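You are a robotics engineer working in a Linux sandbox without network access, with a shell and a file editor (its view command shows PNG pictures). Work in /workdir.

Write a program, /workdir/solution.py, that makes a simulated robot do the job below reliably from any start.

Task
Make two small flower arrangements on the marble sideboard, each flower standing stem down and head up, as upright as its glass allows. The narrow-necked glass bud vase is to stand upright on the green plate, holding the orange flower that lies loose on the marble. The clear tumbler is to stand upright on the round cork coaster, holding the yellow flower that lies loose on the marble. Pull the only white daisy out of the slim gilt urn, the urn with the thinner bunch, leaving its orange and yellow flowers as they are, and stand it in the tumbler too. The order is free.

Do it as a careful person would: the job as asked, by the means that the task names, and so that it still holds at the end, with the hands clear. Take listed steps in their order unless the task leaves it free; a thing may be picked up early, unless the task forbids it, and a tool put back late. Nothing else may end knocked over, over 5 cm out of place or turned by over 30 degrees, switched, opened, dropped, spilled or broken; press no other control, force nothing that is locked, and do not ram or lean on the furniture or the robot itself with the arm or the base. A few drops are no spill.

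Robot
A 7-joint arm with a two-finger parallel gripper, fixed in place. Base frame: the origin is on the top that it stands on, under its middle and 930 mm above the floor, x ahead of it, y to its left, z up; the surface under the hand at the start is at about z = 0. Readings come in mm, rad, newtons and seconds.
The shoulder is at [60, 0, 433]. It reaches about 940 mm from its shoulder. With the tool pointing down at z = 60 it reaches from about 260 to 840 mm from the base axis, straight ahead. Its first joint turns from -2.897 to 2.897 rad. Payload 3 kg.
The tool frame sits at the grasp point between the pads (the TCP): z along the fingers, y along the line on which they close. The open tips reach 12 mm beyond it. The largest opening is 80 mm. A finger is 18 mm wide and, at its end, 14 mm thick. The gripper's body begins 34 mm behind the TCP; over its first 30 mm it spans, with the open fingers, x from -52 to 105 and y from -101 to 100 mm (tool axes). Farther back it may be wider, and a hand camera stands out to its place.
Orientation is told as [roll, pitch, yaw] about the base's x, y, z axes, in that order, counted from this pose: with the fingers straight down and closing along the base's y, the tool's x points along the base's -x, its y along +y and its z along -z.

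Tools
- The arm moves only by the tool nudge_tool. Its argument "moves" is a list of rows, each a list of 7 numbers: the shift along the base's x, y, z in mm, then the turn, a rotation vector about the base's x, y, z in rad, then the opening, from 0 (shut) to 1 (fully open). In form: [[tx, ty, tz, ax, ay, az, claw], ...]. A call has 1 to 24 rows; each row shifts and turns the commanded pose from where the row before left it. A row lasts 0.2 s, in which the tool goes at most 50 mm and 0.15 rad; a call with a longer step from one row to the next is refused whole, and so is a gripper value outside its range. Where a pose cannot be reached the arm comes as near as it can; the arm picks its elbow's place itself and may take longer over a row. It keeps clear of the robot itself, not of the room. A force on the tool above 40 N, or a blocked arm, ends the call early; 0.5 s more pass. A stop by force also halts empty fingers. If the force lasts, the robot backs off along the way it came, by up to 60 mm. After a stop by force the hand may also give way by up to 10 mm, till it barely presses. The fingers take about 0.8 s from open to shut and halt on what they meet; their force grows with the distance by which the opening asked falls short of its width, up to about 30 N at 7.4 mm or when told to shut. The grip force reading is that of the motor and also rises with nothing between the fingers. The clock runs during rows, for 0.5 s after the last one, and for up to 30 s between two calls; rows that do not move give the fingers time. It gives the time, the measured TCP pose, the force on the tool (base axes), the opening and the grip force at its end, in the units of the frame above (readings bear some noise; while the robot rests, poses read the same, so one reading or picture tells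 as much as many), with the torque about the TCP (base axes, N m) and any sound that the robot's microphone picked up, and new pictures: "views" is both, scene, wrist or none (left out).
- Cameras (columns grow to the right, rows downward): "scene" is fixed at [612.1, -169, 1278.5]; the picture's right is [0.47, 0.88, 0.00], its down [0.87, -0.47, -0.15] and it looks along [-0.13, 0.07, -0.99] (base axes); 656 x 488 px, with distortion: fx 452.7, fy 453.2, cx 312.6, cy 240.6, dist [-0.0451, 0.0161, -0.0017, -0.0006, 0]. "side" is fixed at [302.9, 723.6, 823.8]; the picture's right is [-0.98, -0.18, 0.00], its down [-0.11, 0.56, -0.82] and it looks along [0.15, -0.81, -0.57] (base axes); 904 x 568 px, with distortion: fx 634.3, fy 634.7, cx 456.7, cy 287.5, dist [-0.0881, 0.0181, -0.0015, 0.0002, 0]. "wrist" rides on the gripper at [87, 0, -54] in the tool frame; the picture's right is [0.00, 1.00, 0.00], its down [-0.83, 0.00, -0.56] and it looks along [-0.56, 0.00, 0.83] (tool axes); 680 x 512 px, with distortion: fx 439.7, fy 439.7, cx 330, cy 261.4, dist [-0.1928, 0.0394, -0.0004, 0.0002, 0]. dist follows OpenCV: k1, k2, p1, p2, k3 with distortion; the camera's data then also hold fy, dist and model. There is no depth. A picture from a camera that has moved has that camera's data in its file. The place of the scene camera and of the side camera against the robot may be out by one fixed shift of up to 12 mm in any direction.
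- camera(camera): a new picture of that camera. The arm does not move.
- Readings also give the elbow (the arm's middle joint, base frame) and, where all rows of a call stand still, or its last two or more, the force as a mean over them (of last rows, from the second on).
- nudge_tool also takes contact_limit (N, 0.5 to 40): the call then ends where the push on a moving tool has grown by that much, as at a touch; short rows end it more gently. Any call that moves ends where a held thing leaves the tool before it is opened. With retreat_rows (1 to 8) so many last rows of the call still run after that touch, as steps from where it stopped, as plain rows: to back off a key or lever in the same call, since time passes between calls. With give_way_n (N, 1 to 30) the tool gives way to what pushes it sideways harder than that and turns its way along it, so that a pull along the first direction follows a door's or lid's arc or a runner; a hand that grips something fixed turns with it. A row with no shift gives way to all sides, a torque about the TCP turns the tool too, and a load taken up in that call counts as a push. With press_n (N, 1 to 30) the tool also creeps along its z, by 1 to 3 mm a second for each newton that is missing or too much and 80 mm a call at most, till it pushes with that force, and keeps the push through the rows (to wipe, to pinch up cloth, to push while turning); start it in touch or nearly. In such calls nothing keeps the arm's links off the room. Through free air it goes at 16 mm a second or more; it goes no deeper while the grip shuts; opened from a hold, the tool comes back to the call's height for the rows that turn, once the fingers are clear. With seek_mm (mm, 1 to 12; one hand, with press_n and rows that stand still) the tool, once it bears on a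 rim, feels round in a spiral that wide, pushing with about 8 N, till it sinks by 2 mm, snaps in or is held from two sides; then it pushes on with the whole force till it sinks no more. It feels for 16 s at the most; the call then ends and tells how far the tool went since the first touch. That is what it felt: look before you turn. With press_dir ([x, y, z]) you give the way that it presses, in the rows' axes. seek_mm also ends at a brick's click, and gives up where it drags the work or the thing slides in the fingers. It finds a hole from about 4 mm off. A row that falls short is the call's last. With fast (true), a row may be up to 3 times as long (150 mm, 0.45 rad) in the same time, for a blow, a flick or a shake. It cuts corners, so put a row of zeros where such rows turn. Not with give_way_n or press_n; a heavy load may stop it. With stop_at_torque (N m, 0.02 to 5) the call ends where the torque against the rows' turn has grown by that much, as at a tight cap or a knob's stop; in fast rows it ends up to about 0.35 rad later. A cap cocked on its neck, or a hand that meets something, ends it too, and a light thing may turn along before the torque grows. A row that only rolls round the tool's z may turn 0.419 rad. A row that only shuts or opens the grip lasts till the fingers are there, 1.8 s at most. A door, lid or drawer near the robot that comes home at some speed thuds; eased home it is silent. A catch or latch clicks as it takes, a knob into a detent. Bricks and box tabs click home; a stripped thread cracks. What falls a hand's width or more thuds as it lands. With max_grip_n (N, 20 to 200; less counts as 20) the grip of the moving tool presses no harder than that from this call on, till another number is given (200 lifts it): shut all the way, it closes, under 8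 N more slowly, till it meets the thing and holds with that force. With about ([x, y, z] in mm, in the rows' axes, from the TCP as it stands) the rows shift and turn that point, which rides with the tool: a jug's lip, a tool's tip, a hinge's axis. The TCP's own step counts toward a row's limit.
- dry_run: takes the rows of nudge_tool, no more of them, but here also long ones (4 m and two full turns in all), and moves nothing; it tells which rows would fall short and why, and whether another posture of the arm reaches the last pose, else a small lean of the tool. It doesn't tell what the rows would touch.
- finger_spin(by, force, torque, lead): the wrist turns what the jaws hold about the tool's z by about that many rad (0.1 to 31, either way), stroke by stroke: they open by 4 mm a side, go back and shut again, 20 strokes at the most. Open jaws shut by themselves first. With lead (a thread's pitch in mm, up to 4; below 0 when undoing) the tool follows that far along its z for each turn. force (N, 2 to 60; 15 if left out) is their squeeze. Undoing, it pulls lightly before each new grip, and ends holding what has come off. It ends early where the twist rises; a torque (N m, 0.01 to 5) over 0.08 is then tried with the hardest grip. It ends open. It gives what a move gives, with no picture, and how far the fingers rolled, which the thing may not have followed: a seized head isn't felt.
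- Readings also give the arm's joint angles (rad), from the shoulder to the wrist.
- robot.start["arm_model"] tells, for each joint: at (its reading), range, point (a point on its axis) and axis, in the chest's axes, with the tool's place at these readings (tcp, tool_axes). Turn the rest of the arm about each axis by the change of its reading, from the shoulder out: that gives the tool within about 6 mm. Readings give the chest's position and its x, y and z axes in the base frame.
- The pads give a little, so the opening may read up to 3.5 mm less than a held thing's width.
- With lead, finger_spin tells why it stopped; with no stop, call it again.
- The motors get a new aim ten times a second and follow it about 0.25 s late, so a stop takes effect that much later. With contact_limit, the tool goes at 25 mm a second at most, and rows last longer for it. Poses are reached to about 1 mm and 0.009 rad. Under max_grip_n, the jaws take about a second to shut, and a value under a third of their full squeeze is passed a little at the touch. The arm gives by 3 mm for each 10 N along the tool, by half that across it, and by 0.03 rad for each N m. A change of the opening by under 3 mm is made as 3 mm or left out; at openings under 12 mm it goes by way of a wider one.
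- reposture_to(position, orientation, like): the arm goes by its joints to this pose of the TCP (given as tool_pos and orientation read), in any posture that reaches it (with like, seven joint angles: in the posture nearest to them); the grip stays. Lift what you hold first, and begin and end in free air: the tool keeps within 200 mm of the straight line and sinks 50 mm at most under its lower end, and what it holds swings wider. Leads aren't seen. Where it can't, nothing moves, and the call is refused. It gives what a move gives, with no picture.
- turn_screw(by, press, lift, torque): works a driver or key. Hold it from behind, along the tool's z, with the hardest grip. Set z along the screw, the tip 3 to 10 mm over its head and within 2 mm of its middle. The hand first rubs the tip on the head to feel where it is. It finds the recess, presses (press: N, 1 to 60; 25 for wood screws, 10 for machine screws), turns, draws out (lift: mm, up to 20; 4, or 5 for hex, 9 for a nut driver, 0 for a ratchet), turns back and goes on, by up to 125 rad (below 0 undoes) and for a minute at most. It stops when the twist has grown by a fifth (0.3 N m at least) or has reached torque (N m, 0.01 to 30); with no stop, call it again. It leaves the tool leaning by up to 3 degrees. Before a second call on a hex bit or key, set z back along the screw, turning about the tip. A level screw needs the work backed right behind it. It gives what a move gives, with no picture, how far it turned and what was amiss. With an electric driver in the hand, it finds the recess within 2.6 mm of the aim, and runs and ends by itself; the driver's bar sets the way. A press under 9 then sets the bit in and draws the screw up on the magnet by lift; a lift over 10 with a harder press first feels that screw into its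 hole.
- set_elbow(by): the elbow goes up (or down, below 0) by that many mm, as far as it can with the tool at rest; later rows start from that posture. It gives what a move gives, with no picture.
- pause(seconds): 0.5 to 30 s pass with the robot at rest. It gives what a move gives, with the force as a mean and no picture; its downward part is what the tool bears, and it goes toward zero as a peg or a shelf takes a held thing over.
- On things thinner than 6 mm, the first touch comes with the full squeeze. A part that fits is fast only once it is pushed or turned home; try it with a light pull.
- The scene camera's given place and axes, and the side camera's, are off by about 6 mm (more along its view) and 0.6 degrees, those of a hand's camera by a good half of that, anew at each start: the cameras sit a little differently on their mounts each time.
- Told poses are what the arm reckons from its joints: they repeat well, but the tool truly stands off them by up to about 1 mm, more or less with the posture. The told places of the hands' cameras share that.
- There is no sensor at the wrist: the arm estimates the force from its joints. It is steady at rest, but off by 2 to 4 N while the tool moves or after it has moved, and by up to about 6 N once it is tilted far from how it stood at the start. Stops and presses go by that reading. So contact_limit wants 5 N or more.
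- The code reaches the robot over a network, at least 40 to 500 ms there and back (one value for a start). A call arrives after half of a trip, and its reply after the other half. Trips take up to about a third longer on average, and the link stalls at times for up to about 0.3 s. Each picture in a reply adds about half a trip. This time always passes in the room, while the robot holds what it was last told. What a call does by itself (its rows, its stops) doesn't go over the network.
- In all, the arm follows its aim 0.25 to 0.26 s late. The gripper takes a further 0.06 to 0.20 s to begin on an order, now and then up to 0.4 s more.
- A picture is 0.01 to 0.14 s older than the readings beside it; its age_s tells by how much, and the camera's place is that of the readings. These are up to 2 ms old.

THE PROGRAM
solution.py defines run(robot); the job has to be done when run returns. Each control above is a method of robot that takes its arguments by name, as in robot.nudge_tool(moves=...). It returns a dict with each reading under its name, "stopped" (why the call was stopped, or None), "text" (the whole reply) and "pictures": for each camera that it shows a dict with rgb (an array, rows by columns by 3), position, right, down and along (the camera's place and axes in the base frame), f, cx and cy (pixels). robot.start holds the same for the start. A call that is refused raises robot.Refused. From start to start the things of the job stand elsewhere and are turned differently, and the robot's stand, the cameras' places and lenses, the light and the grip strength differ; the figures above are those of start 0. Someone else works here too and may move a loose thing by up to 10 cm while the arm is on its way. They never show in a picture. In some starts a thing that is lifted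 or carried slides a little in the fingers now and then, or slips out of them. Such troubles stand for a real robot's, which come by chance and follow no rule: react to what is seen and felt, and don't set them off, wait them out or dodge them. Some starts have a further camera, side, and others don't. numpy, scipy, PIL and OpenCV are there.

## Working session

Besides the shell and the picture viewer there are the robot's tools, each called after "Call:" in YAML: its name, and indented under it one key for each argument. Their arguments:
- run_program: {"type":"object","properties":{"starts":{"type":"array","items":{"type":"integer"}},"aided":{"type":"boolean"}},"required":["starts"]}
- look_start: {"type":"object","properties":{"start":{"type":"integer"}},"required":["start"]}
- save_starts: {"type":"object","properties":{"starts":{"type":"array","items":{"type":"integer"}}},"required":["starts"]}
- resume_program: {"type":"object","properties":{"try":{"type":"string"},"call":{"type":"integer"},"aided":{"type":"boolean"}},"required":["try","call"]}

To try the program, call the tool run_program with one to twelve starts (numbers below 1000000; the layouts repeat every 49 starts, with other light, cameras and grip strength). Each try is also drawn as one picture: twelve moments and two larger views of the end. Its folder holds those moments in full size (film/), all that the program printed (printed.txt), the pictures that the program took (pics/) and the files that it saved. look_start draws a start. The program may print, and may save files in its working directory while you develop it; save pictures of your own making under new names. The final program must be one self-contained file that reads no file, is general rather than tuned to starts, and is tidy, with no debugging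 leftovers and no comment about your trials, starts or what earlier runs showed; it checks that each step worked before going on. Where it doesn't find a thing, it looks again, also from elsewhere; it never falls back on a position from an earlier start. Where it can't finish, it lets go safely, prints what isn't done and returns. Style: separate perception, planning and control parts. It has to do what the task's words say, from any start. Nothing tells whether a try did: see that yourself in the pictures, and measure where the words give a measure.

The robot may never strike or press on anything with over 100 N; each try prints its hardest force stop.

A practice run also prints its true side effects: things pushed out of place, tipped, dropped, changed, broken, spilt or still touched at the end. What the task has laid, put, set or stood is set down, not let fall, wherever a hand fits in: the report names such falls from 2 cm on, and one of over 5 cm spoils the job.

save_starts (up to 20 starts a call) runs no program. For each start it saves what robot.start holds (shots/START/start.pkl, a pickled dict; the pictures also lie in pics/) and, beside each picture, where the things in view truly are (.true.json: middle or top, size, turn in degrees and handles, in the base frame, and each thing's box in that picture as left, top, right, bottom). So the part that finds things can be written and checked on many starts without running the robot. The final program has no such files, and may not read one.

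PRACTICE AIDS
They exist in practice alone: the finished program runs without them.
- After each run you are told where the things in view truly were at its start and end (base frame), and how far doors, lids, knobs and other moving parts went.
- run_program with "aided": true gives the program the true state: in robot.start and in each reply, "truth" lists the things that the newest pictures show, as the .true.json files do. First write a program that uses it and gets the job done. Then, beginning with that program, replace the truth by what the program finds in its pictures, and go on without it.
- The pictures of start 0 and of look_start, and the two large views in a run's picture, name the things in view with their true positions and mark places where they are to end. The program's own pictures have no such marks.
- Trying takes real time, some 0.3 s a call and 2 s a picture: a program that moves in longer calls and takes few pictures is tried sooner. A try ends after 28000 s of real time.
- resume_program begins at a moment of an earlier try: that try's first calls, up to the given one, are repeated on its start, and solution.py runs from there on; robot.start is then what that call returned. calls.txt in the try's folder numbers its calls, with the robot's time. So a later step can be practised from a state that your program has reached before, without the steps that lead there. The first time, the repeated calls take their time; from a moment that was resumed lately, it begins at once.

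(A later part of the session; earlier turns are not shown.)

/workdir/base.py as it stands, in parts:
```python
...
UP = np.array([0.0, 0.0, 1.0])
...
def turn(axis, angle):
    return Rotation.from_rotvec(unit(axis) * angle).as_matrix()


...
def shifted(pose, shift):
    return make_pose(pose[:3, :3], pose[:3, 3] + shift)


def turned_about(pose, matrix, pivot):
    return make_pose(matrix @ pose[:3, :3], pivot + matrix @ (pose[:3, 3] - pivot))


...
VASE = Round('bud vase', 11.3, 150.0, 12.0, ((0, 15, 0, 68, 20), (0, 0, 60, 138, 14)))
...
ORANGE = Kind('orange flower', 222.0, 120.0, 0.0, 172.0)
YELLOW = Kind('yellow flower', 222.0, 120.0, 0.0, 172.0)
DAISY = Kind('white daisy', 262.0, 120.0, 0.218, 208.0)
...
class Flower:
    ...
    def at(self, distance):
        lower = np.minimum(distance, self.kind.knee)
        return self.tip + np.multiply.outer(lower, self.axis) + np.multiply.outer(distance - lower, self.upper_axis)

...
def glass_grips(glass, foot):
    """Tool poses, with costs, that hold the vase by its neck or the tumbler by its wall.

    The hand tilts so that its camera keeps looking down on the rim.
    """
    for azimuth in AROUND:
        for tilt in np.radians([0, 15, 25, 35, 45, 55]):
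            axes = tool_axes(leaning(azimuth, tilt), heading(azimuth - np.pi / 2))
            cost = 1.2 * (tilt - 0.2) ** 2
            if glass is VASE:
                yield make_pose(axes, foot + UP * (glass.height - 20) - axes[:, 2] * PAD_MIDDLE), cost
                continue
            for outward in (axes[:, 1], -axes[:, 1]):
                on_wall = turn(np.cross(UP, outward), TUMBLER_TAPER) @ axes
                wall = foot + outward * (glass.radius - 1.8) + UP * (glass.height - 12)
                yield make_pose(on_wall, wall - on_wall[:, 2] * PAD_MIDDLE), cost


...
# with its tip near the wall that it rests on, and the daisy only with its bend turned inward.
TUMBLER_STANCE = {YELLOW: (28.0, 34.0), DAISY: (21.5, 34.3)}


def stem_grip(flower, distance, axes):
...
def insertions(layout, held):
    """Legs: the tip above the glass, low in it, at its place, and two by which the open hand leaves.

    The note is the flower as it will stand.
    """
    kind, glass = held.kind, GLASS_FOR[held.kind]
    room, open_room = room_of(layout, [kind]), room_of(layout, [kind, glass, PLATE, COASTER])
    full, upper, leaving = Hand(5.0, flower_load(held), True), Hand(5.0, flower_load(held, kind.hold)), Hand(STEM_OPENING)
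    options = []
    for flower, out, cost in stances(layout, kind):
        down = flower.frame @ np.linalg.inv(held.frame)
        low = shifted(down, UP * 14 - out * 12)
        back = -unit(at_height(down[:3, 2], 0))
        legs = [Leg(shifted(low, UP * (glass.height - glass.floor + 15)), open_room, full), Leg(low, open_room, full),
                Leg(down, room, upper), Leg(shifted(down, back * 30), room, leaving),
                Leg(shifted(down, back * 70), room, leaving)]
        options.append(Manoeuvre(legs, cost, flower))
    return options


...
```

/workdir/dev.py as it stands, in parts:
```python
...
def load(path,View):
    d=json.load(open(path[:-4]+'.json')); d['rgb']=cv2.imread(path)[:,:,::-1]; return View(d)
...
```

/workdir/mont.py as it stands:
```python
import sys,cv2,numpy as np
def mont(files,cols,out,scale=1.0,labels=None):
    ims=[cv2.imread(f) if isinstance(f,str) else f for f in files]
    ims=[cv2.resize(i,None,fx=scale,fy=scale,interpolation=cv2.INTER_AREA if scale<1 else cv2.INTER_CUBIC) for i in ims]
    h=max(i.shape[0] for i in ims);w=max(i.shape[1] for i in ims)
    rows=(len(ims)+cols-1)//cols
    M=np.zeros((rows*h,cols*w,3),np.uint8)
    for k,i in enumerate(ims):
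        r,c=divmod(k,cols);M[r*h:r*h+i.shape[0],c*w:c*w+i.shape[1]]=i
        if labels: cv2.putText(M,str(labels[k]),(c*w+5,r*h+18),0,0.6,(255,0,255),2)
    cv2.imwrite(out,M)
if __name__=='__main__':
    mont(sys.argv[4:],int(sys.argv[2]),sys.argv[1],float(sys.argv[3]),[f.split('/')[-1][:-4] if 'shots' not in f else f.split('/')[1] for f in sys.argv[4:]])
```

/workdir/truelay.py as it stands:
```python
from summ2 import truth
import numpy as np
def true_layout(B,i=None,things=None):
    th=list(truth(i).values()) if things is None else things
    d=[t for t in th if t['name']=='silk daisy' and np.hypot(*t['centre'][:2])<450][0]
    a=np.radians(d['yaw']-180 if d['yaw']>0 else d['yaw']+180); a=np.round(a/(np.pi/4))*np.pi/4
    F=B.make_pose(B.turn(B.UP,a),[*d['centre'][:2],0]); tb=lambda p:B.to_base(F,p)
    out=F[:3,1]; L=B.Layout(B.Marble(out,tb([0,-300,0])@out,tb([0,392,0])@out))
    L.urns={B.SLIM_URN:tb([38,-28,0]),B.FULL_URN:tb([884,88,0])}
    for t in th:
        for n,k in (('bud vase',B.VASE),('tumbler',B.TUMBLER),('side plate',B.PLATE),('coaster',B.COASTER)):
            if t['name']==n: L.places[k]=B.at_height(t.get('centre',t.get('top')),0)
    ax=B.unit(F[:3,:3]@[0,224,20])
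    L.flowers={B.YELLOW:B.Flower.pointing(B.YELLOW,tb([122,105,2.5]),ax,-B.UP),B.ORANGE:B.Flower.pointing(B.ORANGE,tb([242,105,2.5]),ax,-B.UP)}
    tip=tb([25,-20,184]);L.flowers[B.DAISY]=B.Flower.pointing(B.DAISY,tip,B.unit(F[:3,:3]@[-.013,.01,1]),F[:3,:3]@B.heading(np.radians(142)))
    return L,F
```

```bash
cd /workdir; python3 - <<'EOF'
import re
p='src/36_moves.py';s=open(p).read()
s=s.replace("for tilt in np.radians([0, 15, 25, 35, 45, 55]):","for tilt in np.radians([0, 15, 25, 35, 45, 55] + [68, 80] * (glass is VASE)):")
s=s.replace("""        low = shifted(down, UP * 14 - out * 12)
""","""        rim = flower.at(glass.height - glass.floor)
        low = shifted(turned_about(down, turn(np.cross(UP, out), SPLAY[kind]), rim), UP * 14 - out * 6)
""")
s=s.replace("""TUMBLER_STANCE = {YELLOW: (28.0, 34.0), DAISY: (21.5, 34.3)}
""","""TUMBLER_STANCE = {YELLOW: (28.0, 34.0), DAISY: (21.5, 34.3)}
SPLAY = {YELLOW: 0.16, DAISY: 0.08, ORANGE: 0.0}    # extra lean on the way down, which keeps two heads apart
""")
open(p,'w').write(s)
EOF
cat src/[0-4]*.py > base.py; (python3 feas.py $(seq 0 24) > f1.txt &  python3 feas.py $(seq 25 48) > f2.txt; wait); cat f1.txt f2.txt; python3 feas.py -v 3 24 47
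```

```text
start 0: vase 1.0 h40 tumb 2.2 h40 whit 2.2 in 0.4 yell 0.7 in 2.5 oran 0.7 in 1.8 T 5
start 1: vase 0.5 h40 tumb 1.7 h40 whit 2.2 in 0.3 yell 0.6 in 3.0 oran 0.5 in 1.7 T 3
start 2: vase 0.7 h40 tumb 0.1 h40 whit 2.1 in 0.3 yell 0.7 in 2.7 oran 0.5 in 1.5 T 2
start 3: vase 2.4 h40 tumb 2.5 h40 whit 2.0 in 0.3 yell 4.1 in 6.6 oran 0.6 in 1.7 T 8
start 4: vase 1.7 h40 tumb 1.3 h40 whit 2.2 in 0.5 yell 4.3 in 5.9 oran 0.8 in 1.6 T 11
start 5: vase 1.6 h40 tumb 0.7 h40 whit 2.1 in 0.3 yell 0.7 in 4.4 oran 0.4 in 1.7 T 2
start 6: vase 0.3 h40 tumb 0.1 h40 whit 2.0 in 0.3 yell 0.7 in 2.4 oran 0.5 in 1.9 T 5
start 7: vase 2.2 h40 tumb 0.3 h40 whit 2.1 in 0.3 yell 0.8 in 2.4 oran 0.5 in 1.7 T 2
start 8: vase 0.4 h40 tumb 0.9 h40 whit 2.2 in 0.4 yell 1.1 in 2.0 oran 0.4 in 1.7 T 2
start 9: vase 2.0 h40 tumb 2.3 h40 whit 2.0 in 0.3 yell 0.7 in 1.6 oran 0.5 in 1.7 T 2
start 10: vase 0.3 h40 tumb 0.4 h40 whit 2.2 in 0.3 yell 0.8 in 4.3 oran 0.5 in 1.7 T 2
start 11: vase 0.4 h40 tumb 0.6 h40 whit 2.1 in 0.3 yell 0.7 in 2.7 oran 0.6 in 1.7 T 2
start 12: vase 0.5 h40 tumb 0.1 h40 whit 2.0 in 0.3 yell 1.1 in 2.5 oran 0.6 in 1.7 T 2
start 13: vase 1.4 h40 tumb 0.3 h40 whit 2.0 in 0.4 yell 4.1 in 2.5 oran 0.7 in 1.7 T 6
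start 14: vase 0.8 h40 tumb 0.7 h40 whit 2.1 in 0.3 yell 0.8 in 4.3 oran 0.5 in 1.7 T 2
start 15: vase 0.5 h40 tumb 1.7 h40 whit 2.2 in 0.3 yell 0.6 in 2.4 oran 0.5 in 1.7 T 2
start 16: vase 0.8 h40 tumb 1.6 h40 whit 2.1 in 0.4 yell 0.8 in 1.6 oran 0.3 in 1.3 T 2
start 17: vase 0.3 h40 tumb 0.6 h40 whit 2.2 in 0.3 yell 0.7 in 1.8 oran 0.5 in 1.7 T 2
start 18: vase 0.5 h40 tumb 0.3 h40 whit 2.1 in 0.3 yell 0.7 in 2.7 oran 0.5 in 1.4 T 2
start 19: vase 0.8 h40 tumb 2.6 h40 whit 2.2 in 0.4 yell 0.7 in 2.3 oran 0.5 in 1.7 T 2
start 20: vase 0.2 h40 tumb 0.3 h40 whit 2.1 in 0.3 yell 1.2 in 1.6 oran 0.6 in 1.8 T 2
start 21: vase 1.3 h40 tumb 0.8 h40 whit 2.2 in 0.3 yell 0.7 in 1.3 oran 0.8 in 2.2 T 4
start 22: vase 1.9 h40 tumb 0.1 h40 whit 2.1 in 0.4 yell 1.1 in 1.8 oran 0.3 in 1.7 T 2
start 23: vase 0.8 h40 tumb 0.4 h40 whit 2.2 in 0.3 yell 0.8 in 3.6 oran 0.5 in 1.7 T 3
start 24: vase 3.3 h40 tumb 0.2 h40 whit 2.1 in 0.3 yell 0.6 in 2.9 oran 2.8 in 1.8 T 2
start 25: vase 1.0 h40 tumb 1.4 h40 whit 2.0 in 0.5 yell 4.3 in 1.4 oran 0.7 in 1.8 T 7
start 26: vase 2.3 h40 tumb 0.4 h40 whit 2.2 in 0.3 yell 0.6 in 3.5 oran 0.5 in 1.6 T 2
start 27: vase 0.4 h40 tumb 0.1 h40 whit 2.1 in 0.3 yell 0.7 in 1.6 oran 0.5 in 1.7 T 2
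start 28: vase 1.8 h40 tumb 3.6 h40 whit 2.1 in 0.3 yell 0.8 in 1.6 oran 0.5 in 1.7 T 2
start 29: vase 0.7 h40 tumb 2.3 h40 whit 2.1 in 0.3 yell 0.7 in 3.0 oran 0.5 in 1.7 T 3
start 30: vase 0.4 h40 tumb 0.4 h40 whit 2.1 in 0.3 yell 0.7 in 2.9 oran 0.5 in 1.7 T 3
start 31: vase 0.4 h40 tumb 0.2 h40 whit 2.1 in 0.3 yell 0.7 in 2.9 oran 0.5 in 1.7 T 2
start 32: vase 0.5 h40 tumb 2.3 h40 whit 2.2 in 0.3 yell 0.8 in 2.6 oran 0.4 in 1.8 T 3
start 33: vase 2.5 h40 tumb 1.9 h40 whit 2.1 in 0.4 yell 4.2 in 4.0 oran 0.7 in 1.7 T 7
start 34: vase 0.9 h40 tumb 0.9 h40 whit 2.0 in 0.4 yell 4.3 in 1.5 oran 0.6 in 1.8 T 7
start 35: vase 0.5 h40 tumb 0.3 h40 whit 2.1 in 0.3 yell 0.8 in 2.8 oran 0.5 in 1.7 T 2
start 36: vase 0.4 h40 tumb 0.1 h40 whit 2.1 in 0.3 yell 0.8 in 3.8 oran 0.5 in 1.6 T 2
start 37: vase 0.9 h40 tumb 1.9 h40 whit 2.2 in 0.3 yell 0.6 in 5.1 oran 0.4 in 1.8 T 4
start 38: vase 1.7 h40 tumb 0.2 h40 whit 2.1 in 0.3 yell 0.7 in 2.4 oran 0.5 in 1.8 T 2
start 39: vase 2.1 h40 tumb 0.2 h40 whit 2.1 in 0.3 yell 0.7 in 2.4 oran 0.5 in 1.6 T 2
start 40: vase 0.8 h40 tumb 3.6 h40 whit 2.1 in 0.4 yell 4.2 in 7.4 oran 0.7 in 1.9 T 8
start 41: vase 2.1 h40 tumb 5.7 h80 whit 2.1 in 0.2 yell 0.8 in 4.1 oran 0.4 in 1.6 T 2
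start 42: vase 1.1 h40 tumb 2.1 h40 whit 2.1 in 0.4 yell 4.2 in 1.4 oran 0.7 in 1.8 T 7
start 43: vase 0.3 h40 tumb 1.0 h40 whit 2.2 in 0.3 yell 0.7 in 4.4 oran 0.5 in 1.7 T 2
start 44: vase 0.4 h40 tumb 0.5 h40 whit 2.1 in 0.3 yell 0.8 in 2.5 oran 0.5 in 1.7 T 2
start 45: vase 0.6 h40 tumb 2.1 h40 whit 2.2 in 0.3 yell 0.7 in 2.3 oran 0.5 in 1.6 T 2
start 46: vase 0.6 h40 tumb 0.8 h40 whit 2.2 in 0.3 yell 0.7 in 2.8 oran 0.5 in 1.7 T 2
start 47: vase 1.9 h40 tumb 5.8 h40 whit 2.2 in 0.3 yell 2.6 in 4.6 oran 0.4 in 5.8 T 5
start 48: vase 1.9 h40 tumb 3.0 h40 whit 2.2 in 0.3 yell 2.6 in 4.2 oran 0.4 in 1.6 T 2
    bud vase cost 2.4 arm 68 hand 32 jm 0.75 q4 2.19 az -150 tilt 68 way 3 2.0 t 0.4 0.1
       carry cost 0.8 arm 45 hand 28 jm 0.63 q4 2.00 az -150 tilt 68 h 40
    tumbler cost 2.5 arm 41 hand 34 jm 0.50 q4 1.15 az -43 tilt 55 way 5 4.0 t 1.3 0.1
       carry cost 1.1 arm 36 hand 42 jm 0.55 q4 1.20 az -43 tilt 55 h 40
    white cost 2.0 arm 52 hand 21 jm 0.49 q4 2.01 az 150 tilt 48 way 4 2.6 t 0.2 0.3
    in cost 0.3 arm 49 hand 58 jm 0.77 q4 2.17 az -113 tilt 63 way 3 1.7 t 0.1 0.1
    yellow cost 4.1 arm 32 hand 15 jm 0.20 q4 2.48 az 157 tilt 13 way 2 2.9 t 0.0 0.7
    in cost 6.6 arm 33 hand 7 jm 0.25 q4 2.61 az -64 tilt 101 way 3 4.5 t 0.1 3.5
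    orange cost 0.6 arm 51 hand 31 jm 0.35 q4 2.55 az 90 tilt 5 way 4 3.7 t 0.0 0.2
    in cost 1.7 arm 53 hand 16 jm 0.42 q4 2.01 az -30 tilt 90 way 6 3.9 t 0.1 0.1
start 3: vase 2.4 h40 tumb 2.5 h40 whit 2.0 in 0.3 yell 4.1 in 6.6 oran 0.6 in 1.7 T 7
    bud vase cost 3.3 arm 99 hand 25 jm 0.77 q4 1.65 az -150 tilt 80 way 2 1.9 t 0.3 0.0
       carry cost 1.0 arm 84 hand 17 jm 0.59 q4 1.26 az -150 tilt 80 h 40
    tumbler cost 0.2 arm 65 hand 44 jm 0.54 q4 1.08 az -92 tilt 15 way 6 1.4 t 0.5 0.1
       carry cost 0.0 arm 67 hand 32 jm 0.58 q4 1.11 az -92 tilt 15 h 40
    white cost 2.1 arm 46 hand 22 jm 0.70 q4 1.76 az 142 tilt 48 way 4 2.8 t 0.1 0.1
    in cost 0.3 arm 85 hand 57 jm 1.08 q4 1.82 az -90 tilt 63 way 4 2.0 t 0.0 0.1
    yellow cost 0.6 arm 87 hand 31 jm 0.35 q4 2.54 az 90 tilt 5 way 4 3.7 t 0.0 0.1
    in cost 2.9 arm 37 hand 18 jm 0.41 q4 2.25 az -31 tilt 100 way 6 4.2 t 0.1 0.2
    orange cost 2.8 arm 81 hand 12 jm 0.61 q4 2.26 az 23 tilt 13 way 5 4.2 t 0.0 0.1
    in cost 1.8 arm 90 hand 16 jm 0.46 q4 2.24 az -27 tilt 90 way 5 4.2 t 0.1 0.2
start 24: vase 3.3 h40 tumb 0.2 h40 whit 2.1 in 0.3 yell 0.6 in 2.9 oran 2.8 in 1.8 T 2
    bud vase cost 1.9 arm 54 hand 39 jm 1.07 q4 1.86 az 150 tilt 35 way 3 1.2 t 2.1 0.1
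       carry cost 1.4 arm 54 hand 35 jm 0.23 q4 1.06 az 150 tilt 35 h 40
    tumbler cost 5.8 arm 33 hand 34 jm 0.15 q4 0.96 az -58 tilt 55 way 3 3.6 t 0.6 0.1
       carry cost 1.5 arm 48 hand 64 jm 0.20 q4 1.03 az -58 tilt 55 h 40
    white cost 2.2 arm 67 hand 21 jm 0.65 q4 1.84 az 150 tilt 48 way 3 2.7 t 0.2 0.2
    in cost 0.3 arm 68 hand 58 jm 1.06 q4 1.73 az -98 tilt 63 way 3 2.0 t 0.1 0.1
    yellow cost 2.6 arm 64 hand 13 jm 0.38 q4 2.50 az 128 tilt 19 way 5 2.9 t 0.0 0.1
    in cost 4.6 arm 33 hand 12 jm 0.46 q4 2.28 az -50 tilt 111 way 4 3.7 t 0.1 0.2
    orange cost 0.4 arm 68 hand 31 jm 0.54 q4 2.38 az 90 tilt 5 way 5 3.3 t 0.0 0.1
    in cost 5.8 arm 20 hand 16 jm 0.19 q4 1.22 az -15 tilt 90 way 6 4.5 t 0.1 0.7
start 47: vase 1.9 h40 tumb 5.8 h40 whit 2.2 in 0.3 yell 2.6 in 4.6 oran 0.4 in 5.8 T 5
```

```bash
cd /workdir; python3 - <<'EOF'
import json
t=json.load(open('shots/0/pics/000_scene.true.json')) if __import__('os').path.exists('shots/0/pics/000_scene.true.json') else None
import glob;print(glob.glob('shots/0/pics/*'))
th=t['things'] if isinstance(t,dict) else t
if isinstance(t,dict): print({k:v for k,v in t.items() if k!='things'})
for x in th: print(x)
EOF
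ls runs/012_start0 runs/012_start0/pics | head -30; cat runs/015_start0/printed.txt | tail -20; cat dev.py
```

```text
['shots/0/pics/000_wrist.true.json', 'shots/0/pics/000_scene.png', 'shots/0/pics/000_side.true.json', 'shots/0/pics/000_wrist.json', 'shots/0/pics/000_scene.json', 'shots/0/pics/000_scene.true.json', 'shots/0/pics/000_wrist.png', 'shots/0/pics/000_side.json', 'shots/0/pics/000_side.png']
{'time_s': 0.0}
{'name': 'spare silk marigold', 'centre': [480.0, 34.0, 13.0], 'size': [47.0, 45.0, 230.0], 'yaw': 180.0, 'tilt': 85, 'foot_top_z': [-20.0, 45.0], 'box': [316, 207, 391, 255]}
{'name': 'bud vase', 'top': [465.0, -167.0, 12.0], 'size': [47.0, 47.0], 'yaw': -162.0}
{'name': 'bud vase', 'centre': [465.0, -167.0, 75.0], 'size': [69.0, 69.0, 150.0], 'yaw': -162.0, 'tilt': 0, 'foot_top_z': [0.0, 150.0], 'box': [274, 250, 300, 275]}
{'name': 'side plate', 'top': [643.0, 84.0, 6.0], 'size': [117.0, 117.0], 'yaw': -171.0}
{'name': 'tumbler', 'centre': [896.0, -172.0, 46.0], 'size': [80.0, 78.0, 92.0], 'yaw': -65.0, 'tilt': 0, 'foot_top_z': [0.0, 92.0], 'box': [345, 390, 377, 426]}
{'name': 'coaster', 'top': [660.0, -156.0, 6.0], 'size': [80.0, 80.0], 'yaw': -75.0}
{'name': 'silk daisy', 'centre': [238.0, -185.0, 319.0], 'size': [51.0, 45.0, 269.0], 'yaw': -180.0, 'tilt': 1, 'foot_top_z': [184.0, 454.0], 'box': [198, 127, 233, 187]}
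{'name': 'tumbler', 'top': [896.0, -172.0, 12.0], 'size': [49.0, 49.0], 'yaw': -65.0}
{'name': 'spare silk marigold', 'centre': [360.0, 34.0, 13.0], 'size': [47.0, 45.0, 230.0], 'yaw': 180.0, 'tilt': 85, 'foot_top_z': [-20.0, 45.0], 'box': [297, 173, 371, 218]}
{'name': 'silk marigold', 'centre': [277.0, -307.0, 288.0], 'size': [59.0, 101.0, 208.0], 'yaw': 180.0, 'tilt': 1, 'foot_top_z': [183.0, 393.0], 'box': [152, 186, 209, 223]}
{'name': 'silk marigold', 'centre': [331.0, -282.0, 285.0], 'size': [72.0, 86.0, 203.0], 'yaw': 180.0, 'tilt': 1, 'foot_top_z': [183.0, 388.0], 'box': [176, 202, 222, 241]}
{'name': 'silk marigold', 'centre': [353.0, -243.0, 282.0], 'size': [80.0, 49.0, 195.0], 'yaw': -180.0, 'tilt': 1, 'foot_top_z': [183.0, 380.0], 'box': [209, 206, 244, 239]}
{'name': 'silk marigold', 'centre': [218.0, -284.0, 283.0], 'size': [60.0, 89.0, 198.0], 'yaw': -180.0, 'tilt': 1, 'foot_top_z': [183.0, 383.0], 'box': [161, 155, 213, 188]}
{'name': 'silk marigold', 'centre': [343.0, -176.0, 288.0], 'size': [95.0, 66.0, 209.0], 'yaw': 180.0, 'tilt': 1, 'foot_top_z': [183.0, 394.0], 'box': [231, 187, 273, 226]}
{'name': 'silk marigold', 'centre': [192.0, -252.0, 281.0], 'size': [76.0, 61.0, 194.0], 'yaw': 180.0, 'tilt': 1, 'foot_top_z': [183.0, 379.0], 'box': [165, 134, 216, 178]}
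{'name': 'silk marigold', 'centre': [320.0, -301.0, 250.0], 'size': [51.0, 90.0, 133.0], 'yaw': 180.0, 'tilt': 1, 'foot_top_z': [183.0, 318.0], 'box': [174, 207, 215, 237]}
runs/012_start0:
calls.txt
film
film.png
pics
printed.txt
solution.py

runs/012_start0/pics:
064_wrist.json
064_wrist.png
065_side.json
065_side.png
067_wrist.json
067_wrist.png
068_side.json
068_side.png
071_wrist.json
071_wrist.png
072_side.json
072_side.png
074_wrist.json
074_wrist.png
075_side.json
075_side.png
078_wrist.json
078_wrist.png
079_side.json
079_side.png
080_side.json
hz 4.4505895925855405
(3.141592653589793, 20, 34.5, 0) dz 0.1912826967227943 [-2.0, 0.2, 1.2] held out 14.7 side 2.9 z 149.0 tilt 11 yaw -69.0 T [657.0, -162.0] [16.0, 293.0]
          free out 14.7 side 2.9 z 150.0 tilt 11 yaw -69.0 T [657.0, -162.0] [17.0, 294.0]
(3.141592653589793, 22, 34.5, 0) dz -0.42630695161759036 [-1.5, 0.1, 0.7] held out 13.1 side 1.4 z 149.0 tilt 9 yaw -68.0 T [657.0, -162.0] [17.0, 293.0]
          free out 12.6 side 3.4 z 149.0 tilt 9 yaw -69.0 T [657.0, -162.0] [17.0, 293.0]
(3.141592653589793, 17, 34.5, 0) dz -1.2430965988453977 [-0.7, -0.1, 0.4] held out 16.9 side 2.5 z 149.0 tilt 13 yaw -68.0 T [657.0, -162.0] [16.0, 293.0]
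          free out 16.0 side 2.2 z 150.0 tilt 12 yaw -68.0 T [657.0, -162.0] [17.0, 294.0]
(3.141592653589793, 14, 34.5, 0) dz -2.205296605167746 [-2.4, 1.4, 0.6] held out 18.2 side 1.8 z 149.0 tilt 15 yaw -68.0 T [657.0, -162.0] [16.0, 293.0]
          free out 21.6 side 0.6 z 149.0 tilt 20 yaw -65.0 T [657.0, -162.0] [17.0, 293.0]
(41, 'out 38.3 side -11.5 z 143.0 tilt 41 yaw -39.0 T [657.0, -162.0] [26.0, 273.0]')
import json,cv2,numpy as np
def load(path,View):
    d=json.load(open(path[:-4]+'.json')); d['rgb']=cv2.imread(path)[:,:,::-1]; return View(d)
def crop(path,x0,y0,x1,y1,s,grid=20,gamma=1):
    im=cv2.imread(path)[y0:y1,x0:x1]
    im=(255*(im/255.)**gamma).astype(np.uint8)
    im=cv2.resize(im,None,fx=s,fy=s,interpolation=cv2.INTER_CUBIC)
    for x in range((x0//grid+1)*grid,x1,grid):
        X=int((x-x0+.5)*s);cv2.line(im,(X,0),(X,8),(255,0,255),1);cv2.putText(im,str(x),(X-12,20),0,.35,(255,0,255))
    for y in range((y0//grid+1)*grid,y1,grid):
        Y=int((y-y0+.5)*s);cv2.line(im,(0,Y),(8,Y),(255,0,255),1);cv2.putText(im,str(y),(10,Y+4),0,.35,(255,0,255))
    return im
```

```bash
cd /workdir; ls runs/006_start0/pics | head -80 | tr '\n' ' '; python3 mont.py v/m1.png 3 0.75 runs/006_start0/pics/{005,011,018,036,038,044,064,072,079}_wrist.png
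```

```text
000_scene.json 000_scene.png 000_side.json 000_side.png 000_wrist.json 000_wrist.png 005_wrist.json 005_wrist.png 008_wrist.json 008_wrist.png 009_side.json 009_side.png 011_wrist.json 011_wrist.png 013_wrist.json 013_wrist.png 014_side.json 014_side.png 018_wrist.json 018_wrist.png 019_side.json 019_side.png 021_wrist.json 021_wrist.png 024_wrist.json 024_wrist.png 026_wrist.json 026_wrist.png 027_side.json 027_side.png 036_wrist.json 036_wrist.png 038_wrist.json 038_wrist.png 040_side.json 040_side.png 042_wrist.json 042_wrist.png 044_wrist.json 044_wrist.png 045_side.json 045_side.png 048_wrist.json 048_wrist.png 049_side.json 049_side.png 051_wrist.json 051_wrist.png 054_wrist.json 054_wrist.png 056_wrist.json 056_wrist.png 057_side.json 057_side.png 064_wrist.json 064_wrist.png 067_wrist.json 067_wrist.png 069_wrist.json 069_wrist.png 072_wrist.json 072_wrist.png 073_side.json 073_side.png 079_wrist.json 079_wrist.png 080_side.json 080_side.png 084_wrist.json 084_wrist.png 085_side.json 085_side.png 087_wrist.json 087_wrist.png 088_side.json 088_side.png 091_wrist.json 091_wrist.png 092_side.json 092_side.png 
```

View /workdir/v/m1.png

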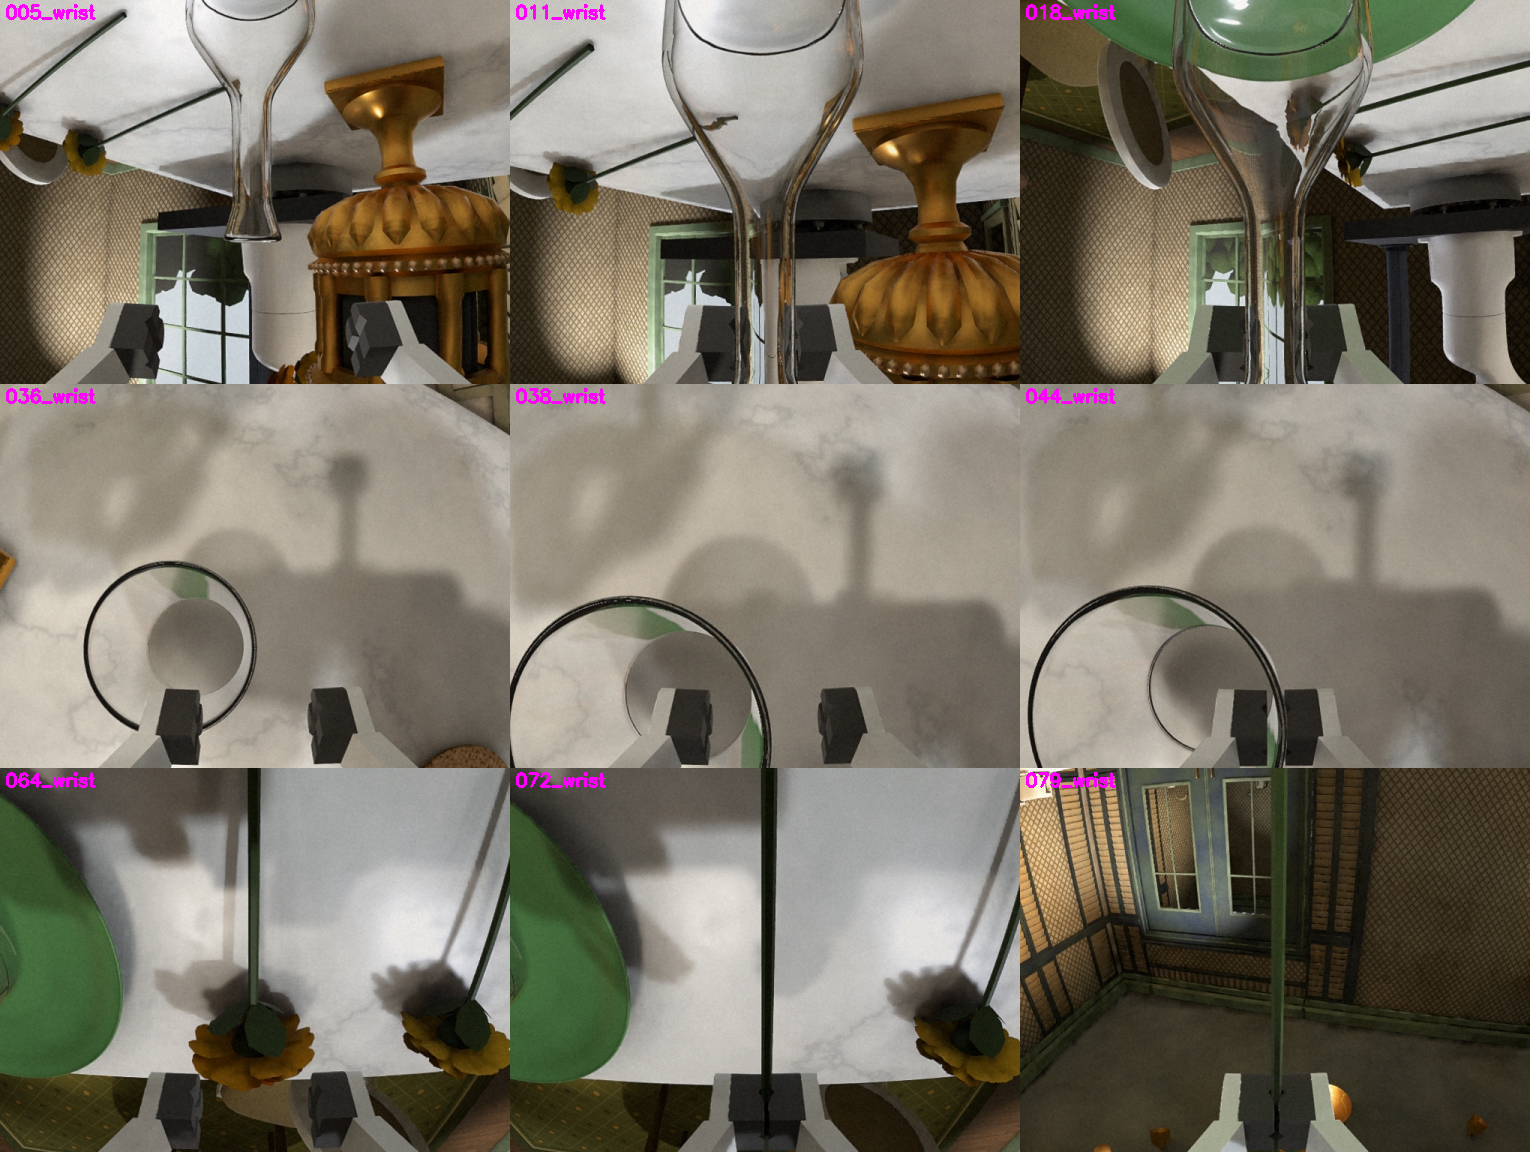

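```bash
cd /workdir; cat x/e5run.py | head -70; grep -n "stop " runs/006_start0/printed.txt | head -12; sed -n 1,30p runs/006_start0/calls.txt | cut -c1-220
```

```text
def run(robot):
    e=E(robot); a=e.a
    L,F=true_layout([dict(name='silk daisy',centre=[238,-185,319],yaw=-180),dict(name='bud vase',centre=[642,85,81]),dict(name='tumbler',centre=[656,-162,52]),dict(name='side plate',top=[643,84,6]),dict(name='coaster',top=[660,-156,6])])
    n='silk daisy'
    room=room_of(L,[DAISY]); hand=Hand(30)
    root=np.array([237,-187,417.]); axis=unit([-.135,.095,1])
    along=leaning(np.radians(148),np.radians(90-33))
    axes=tool_axes(along,np.cross(along,axis)); grip=make_pose(axes,root-axis*14-along*3)
    legs=[Leg(shifted(grip,-heading(np.radians(148))*35+UP*12),room,hand),Leg(grip,room,hand),Leg(shifted(grip,UP*70),room,hand),Leg(shifted(grip,UP*230),room,hand)]
    m=cheapest([Manoeuvre(legs)],a.joints)
    a.set_opening(30); e.travel(m,room_of(L),hand); e.tell('pre',[n],('wrist','side'))
    a.glide(m.poses[:2],6,contact=8); e.tell('at',[n],('wrist','side'))
    a.set_opening(0); e.tell('shut',[n,'silk marigold'],('wrist','side'))
    P=a.pose; print(P.tolist())
    a.glide(m.poses[2:3],5,contact=10); e.tell('out',[n],('wrist','side'))
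    a.glide(m.poses[3:],10); e.tell('up',[n],('wrist','side'))
    h=L.flowers[DAISY].moved(np.linalg.inv(P))
    s=View(robot.camera(camera='side')['pictures']['side'])
    c=s.eye+s.axes[:,2]*400
    for ang in (0,np.pi/2,np.pi):
      opts=[]
      for sg in (1,-1):
        d=sg*s.axes[:,0]
        ax=tool_axes(d,turn(d,ang)@s.axes[:,2])@tool_axes(h.axis,np.array([0,1.,0])).T
        opts.append(Manoeuvre([Leg(make_pose(ax,c-ax@h.at(130)),room,Hand(5,flower_load(h)))]))
      m=cheapest(opts,a.joints)
      if m is None: print('none'); continue
      e.travel(m,room,Hand(5,flower_load(h))); e.tell('show',[n],('side',)); print(a.pose.tolist())
4:[pre] t 8.2 pos [ 501.2 -188.   185.7] open 59.9 grip 0.0 F [-2.1, 0.2, 2.3] M [0.0, -0.23, -0.28] stop None
6:[at] t 12.2 pos [ 465.6 -166.8  128. ] open 59.9 grip 0.0 F [-1.1, -0.3, 0.1] M [0.12, 0.03, -0.17] stop None
8:[shut] t 14.9 pos [ 465.7 -166.9  128.1] open 17.8 grip 30.2 F [-1.3, -0.6, 0.2] M [0.14, 0.02, -0.14] stop None
23:[lift] t 16.5 pos [ 465.2 -167.1  146.1] open 17.8 grip 30.0 F [-2.3, 0.6, -1.3] M [0.04, -0.05, -0.35] stop None
25:[over] t 24.2 pos [642.1  84.4 163.1] open 17.8 grip 29.9 F [-3.6, 0.1, -1.8] M [0.08, -0.13, -0.26] stop None
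27:[down] t 27.4 pos [643.3  85.  133.9] open 17.8 grip 29.6 F [-2.2, 0.8, -0.2] M [-0.01, -0.06, -0.23] stop stopped in row 10: the force on the tool changed by as much as was asked; the commanded pose now lies on the row's line, as far along as the tool got
42:[open] t 29.6 pos [643.6  84.8 133.9] open 60.2 grip 0.0 F [-0.3, -0.4, 0.5] M [0.02, 0.17, -0.23] stop None
44:[left] t 32.2 pos [679.4  62.9 191.6] open 60.2 grip 0.0 F [-0.5, 0.5, -1.7] M [0.13, 0.27, -0.31] stop None
51:[pre] t 48.1 pos [ 850.4 -169.6  139.6] open 34.3 grip 0.1 F [0.3, 1.1, -0.1] M [0.12, -0.05, 0.02] stop None
53:[at] t 52.0 pos [ 862.7 -191.6   82.6] open 34.3 grip 0.0 F [-0.2, 0.8, -1.1] M [0.02, -0.07, 0.14] stop None
55:[shut] t 54.5 pos [ 862.9 -191.2   83.2] open 5.7 grip 29.2 F [0.5, 1.8, 0.8] M [0.18, -0.26, 0.1] stop None
70:[lift] t 56.1 pos [ 862.6 -191.1  100. ] open 5.4 grip 30.1 F [-0.3, 1.3, -4.8] M [-0.04, -0.06, 0.1] stop None
1 3.3 s nudge_tool
2 5.8 s reposture_to
3 8.2 s reposture_to
4 8.4 s camera
5 12.2 s nudge_tool
6 12.4 s camera
7 12.7 s camera
8 14.9 s nudge_tool
9 15.1 s camera
10 16.5 s nudge_tool
11 16.7 s camera
12 17.0 s camera
13 23.1 s nudge_tool
14 24.2 s nudge_tool
15 24.4 s camera
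16 24.7 s camera
17 27.4 s nudge_tool
18 27.6 s camera
19 29.6 s nudge_tool
20 29.8 s camera
21 32.2 s nudge_tool
22 32.4 s camera
23 32.7 s camera
24 41.6 s nudge_tool
25 43.4 s reposture_to
26 45.0 s reposture_to
27 45.9 s reposture_to
28 47.1 s reposture_to
29 48.1 s reposture_to
30 48.3 s camera
```

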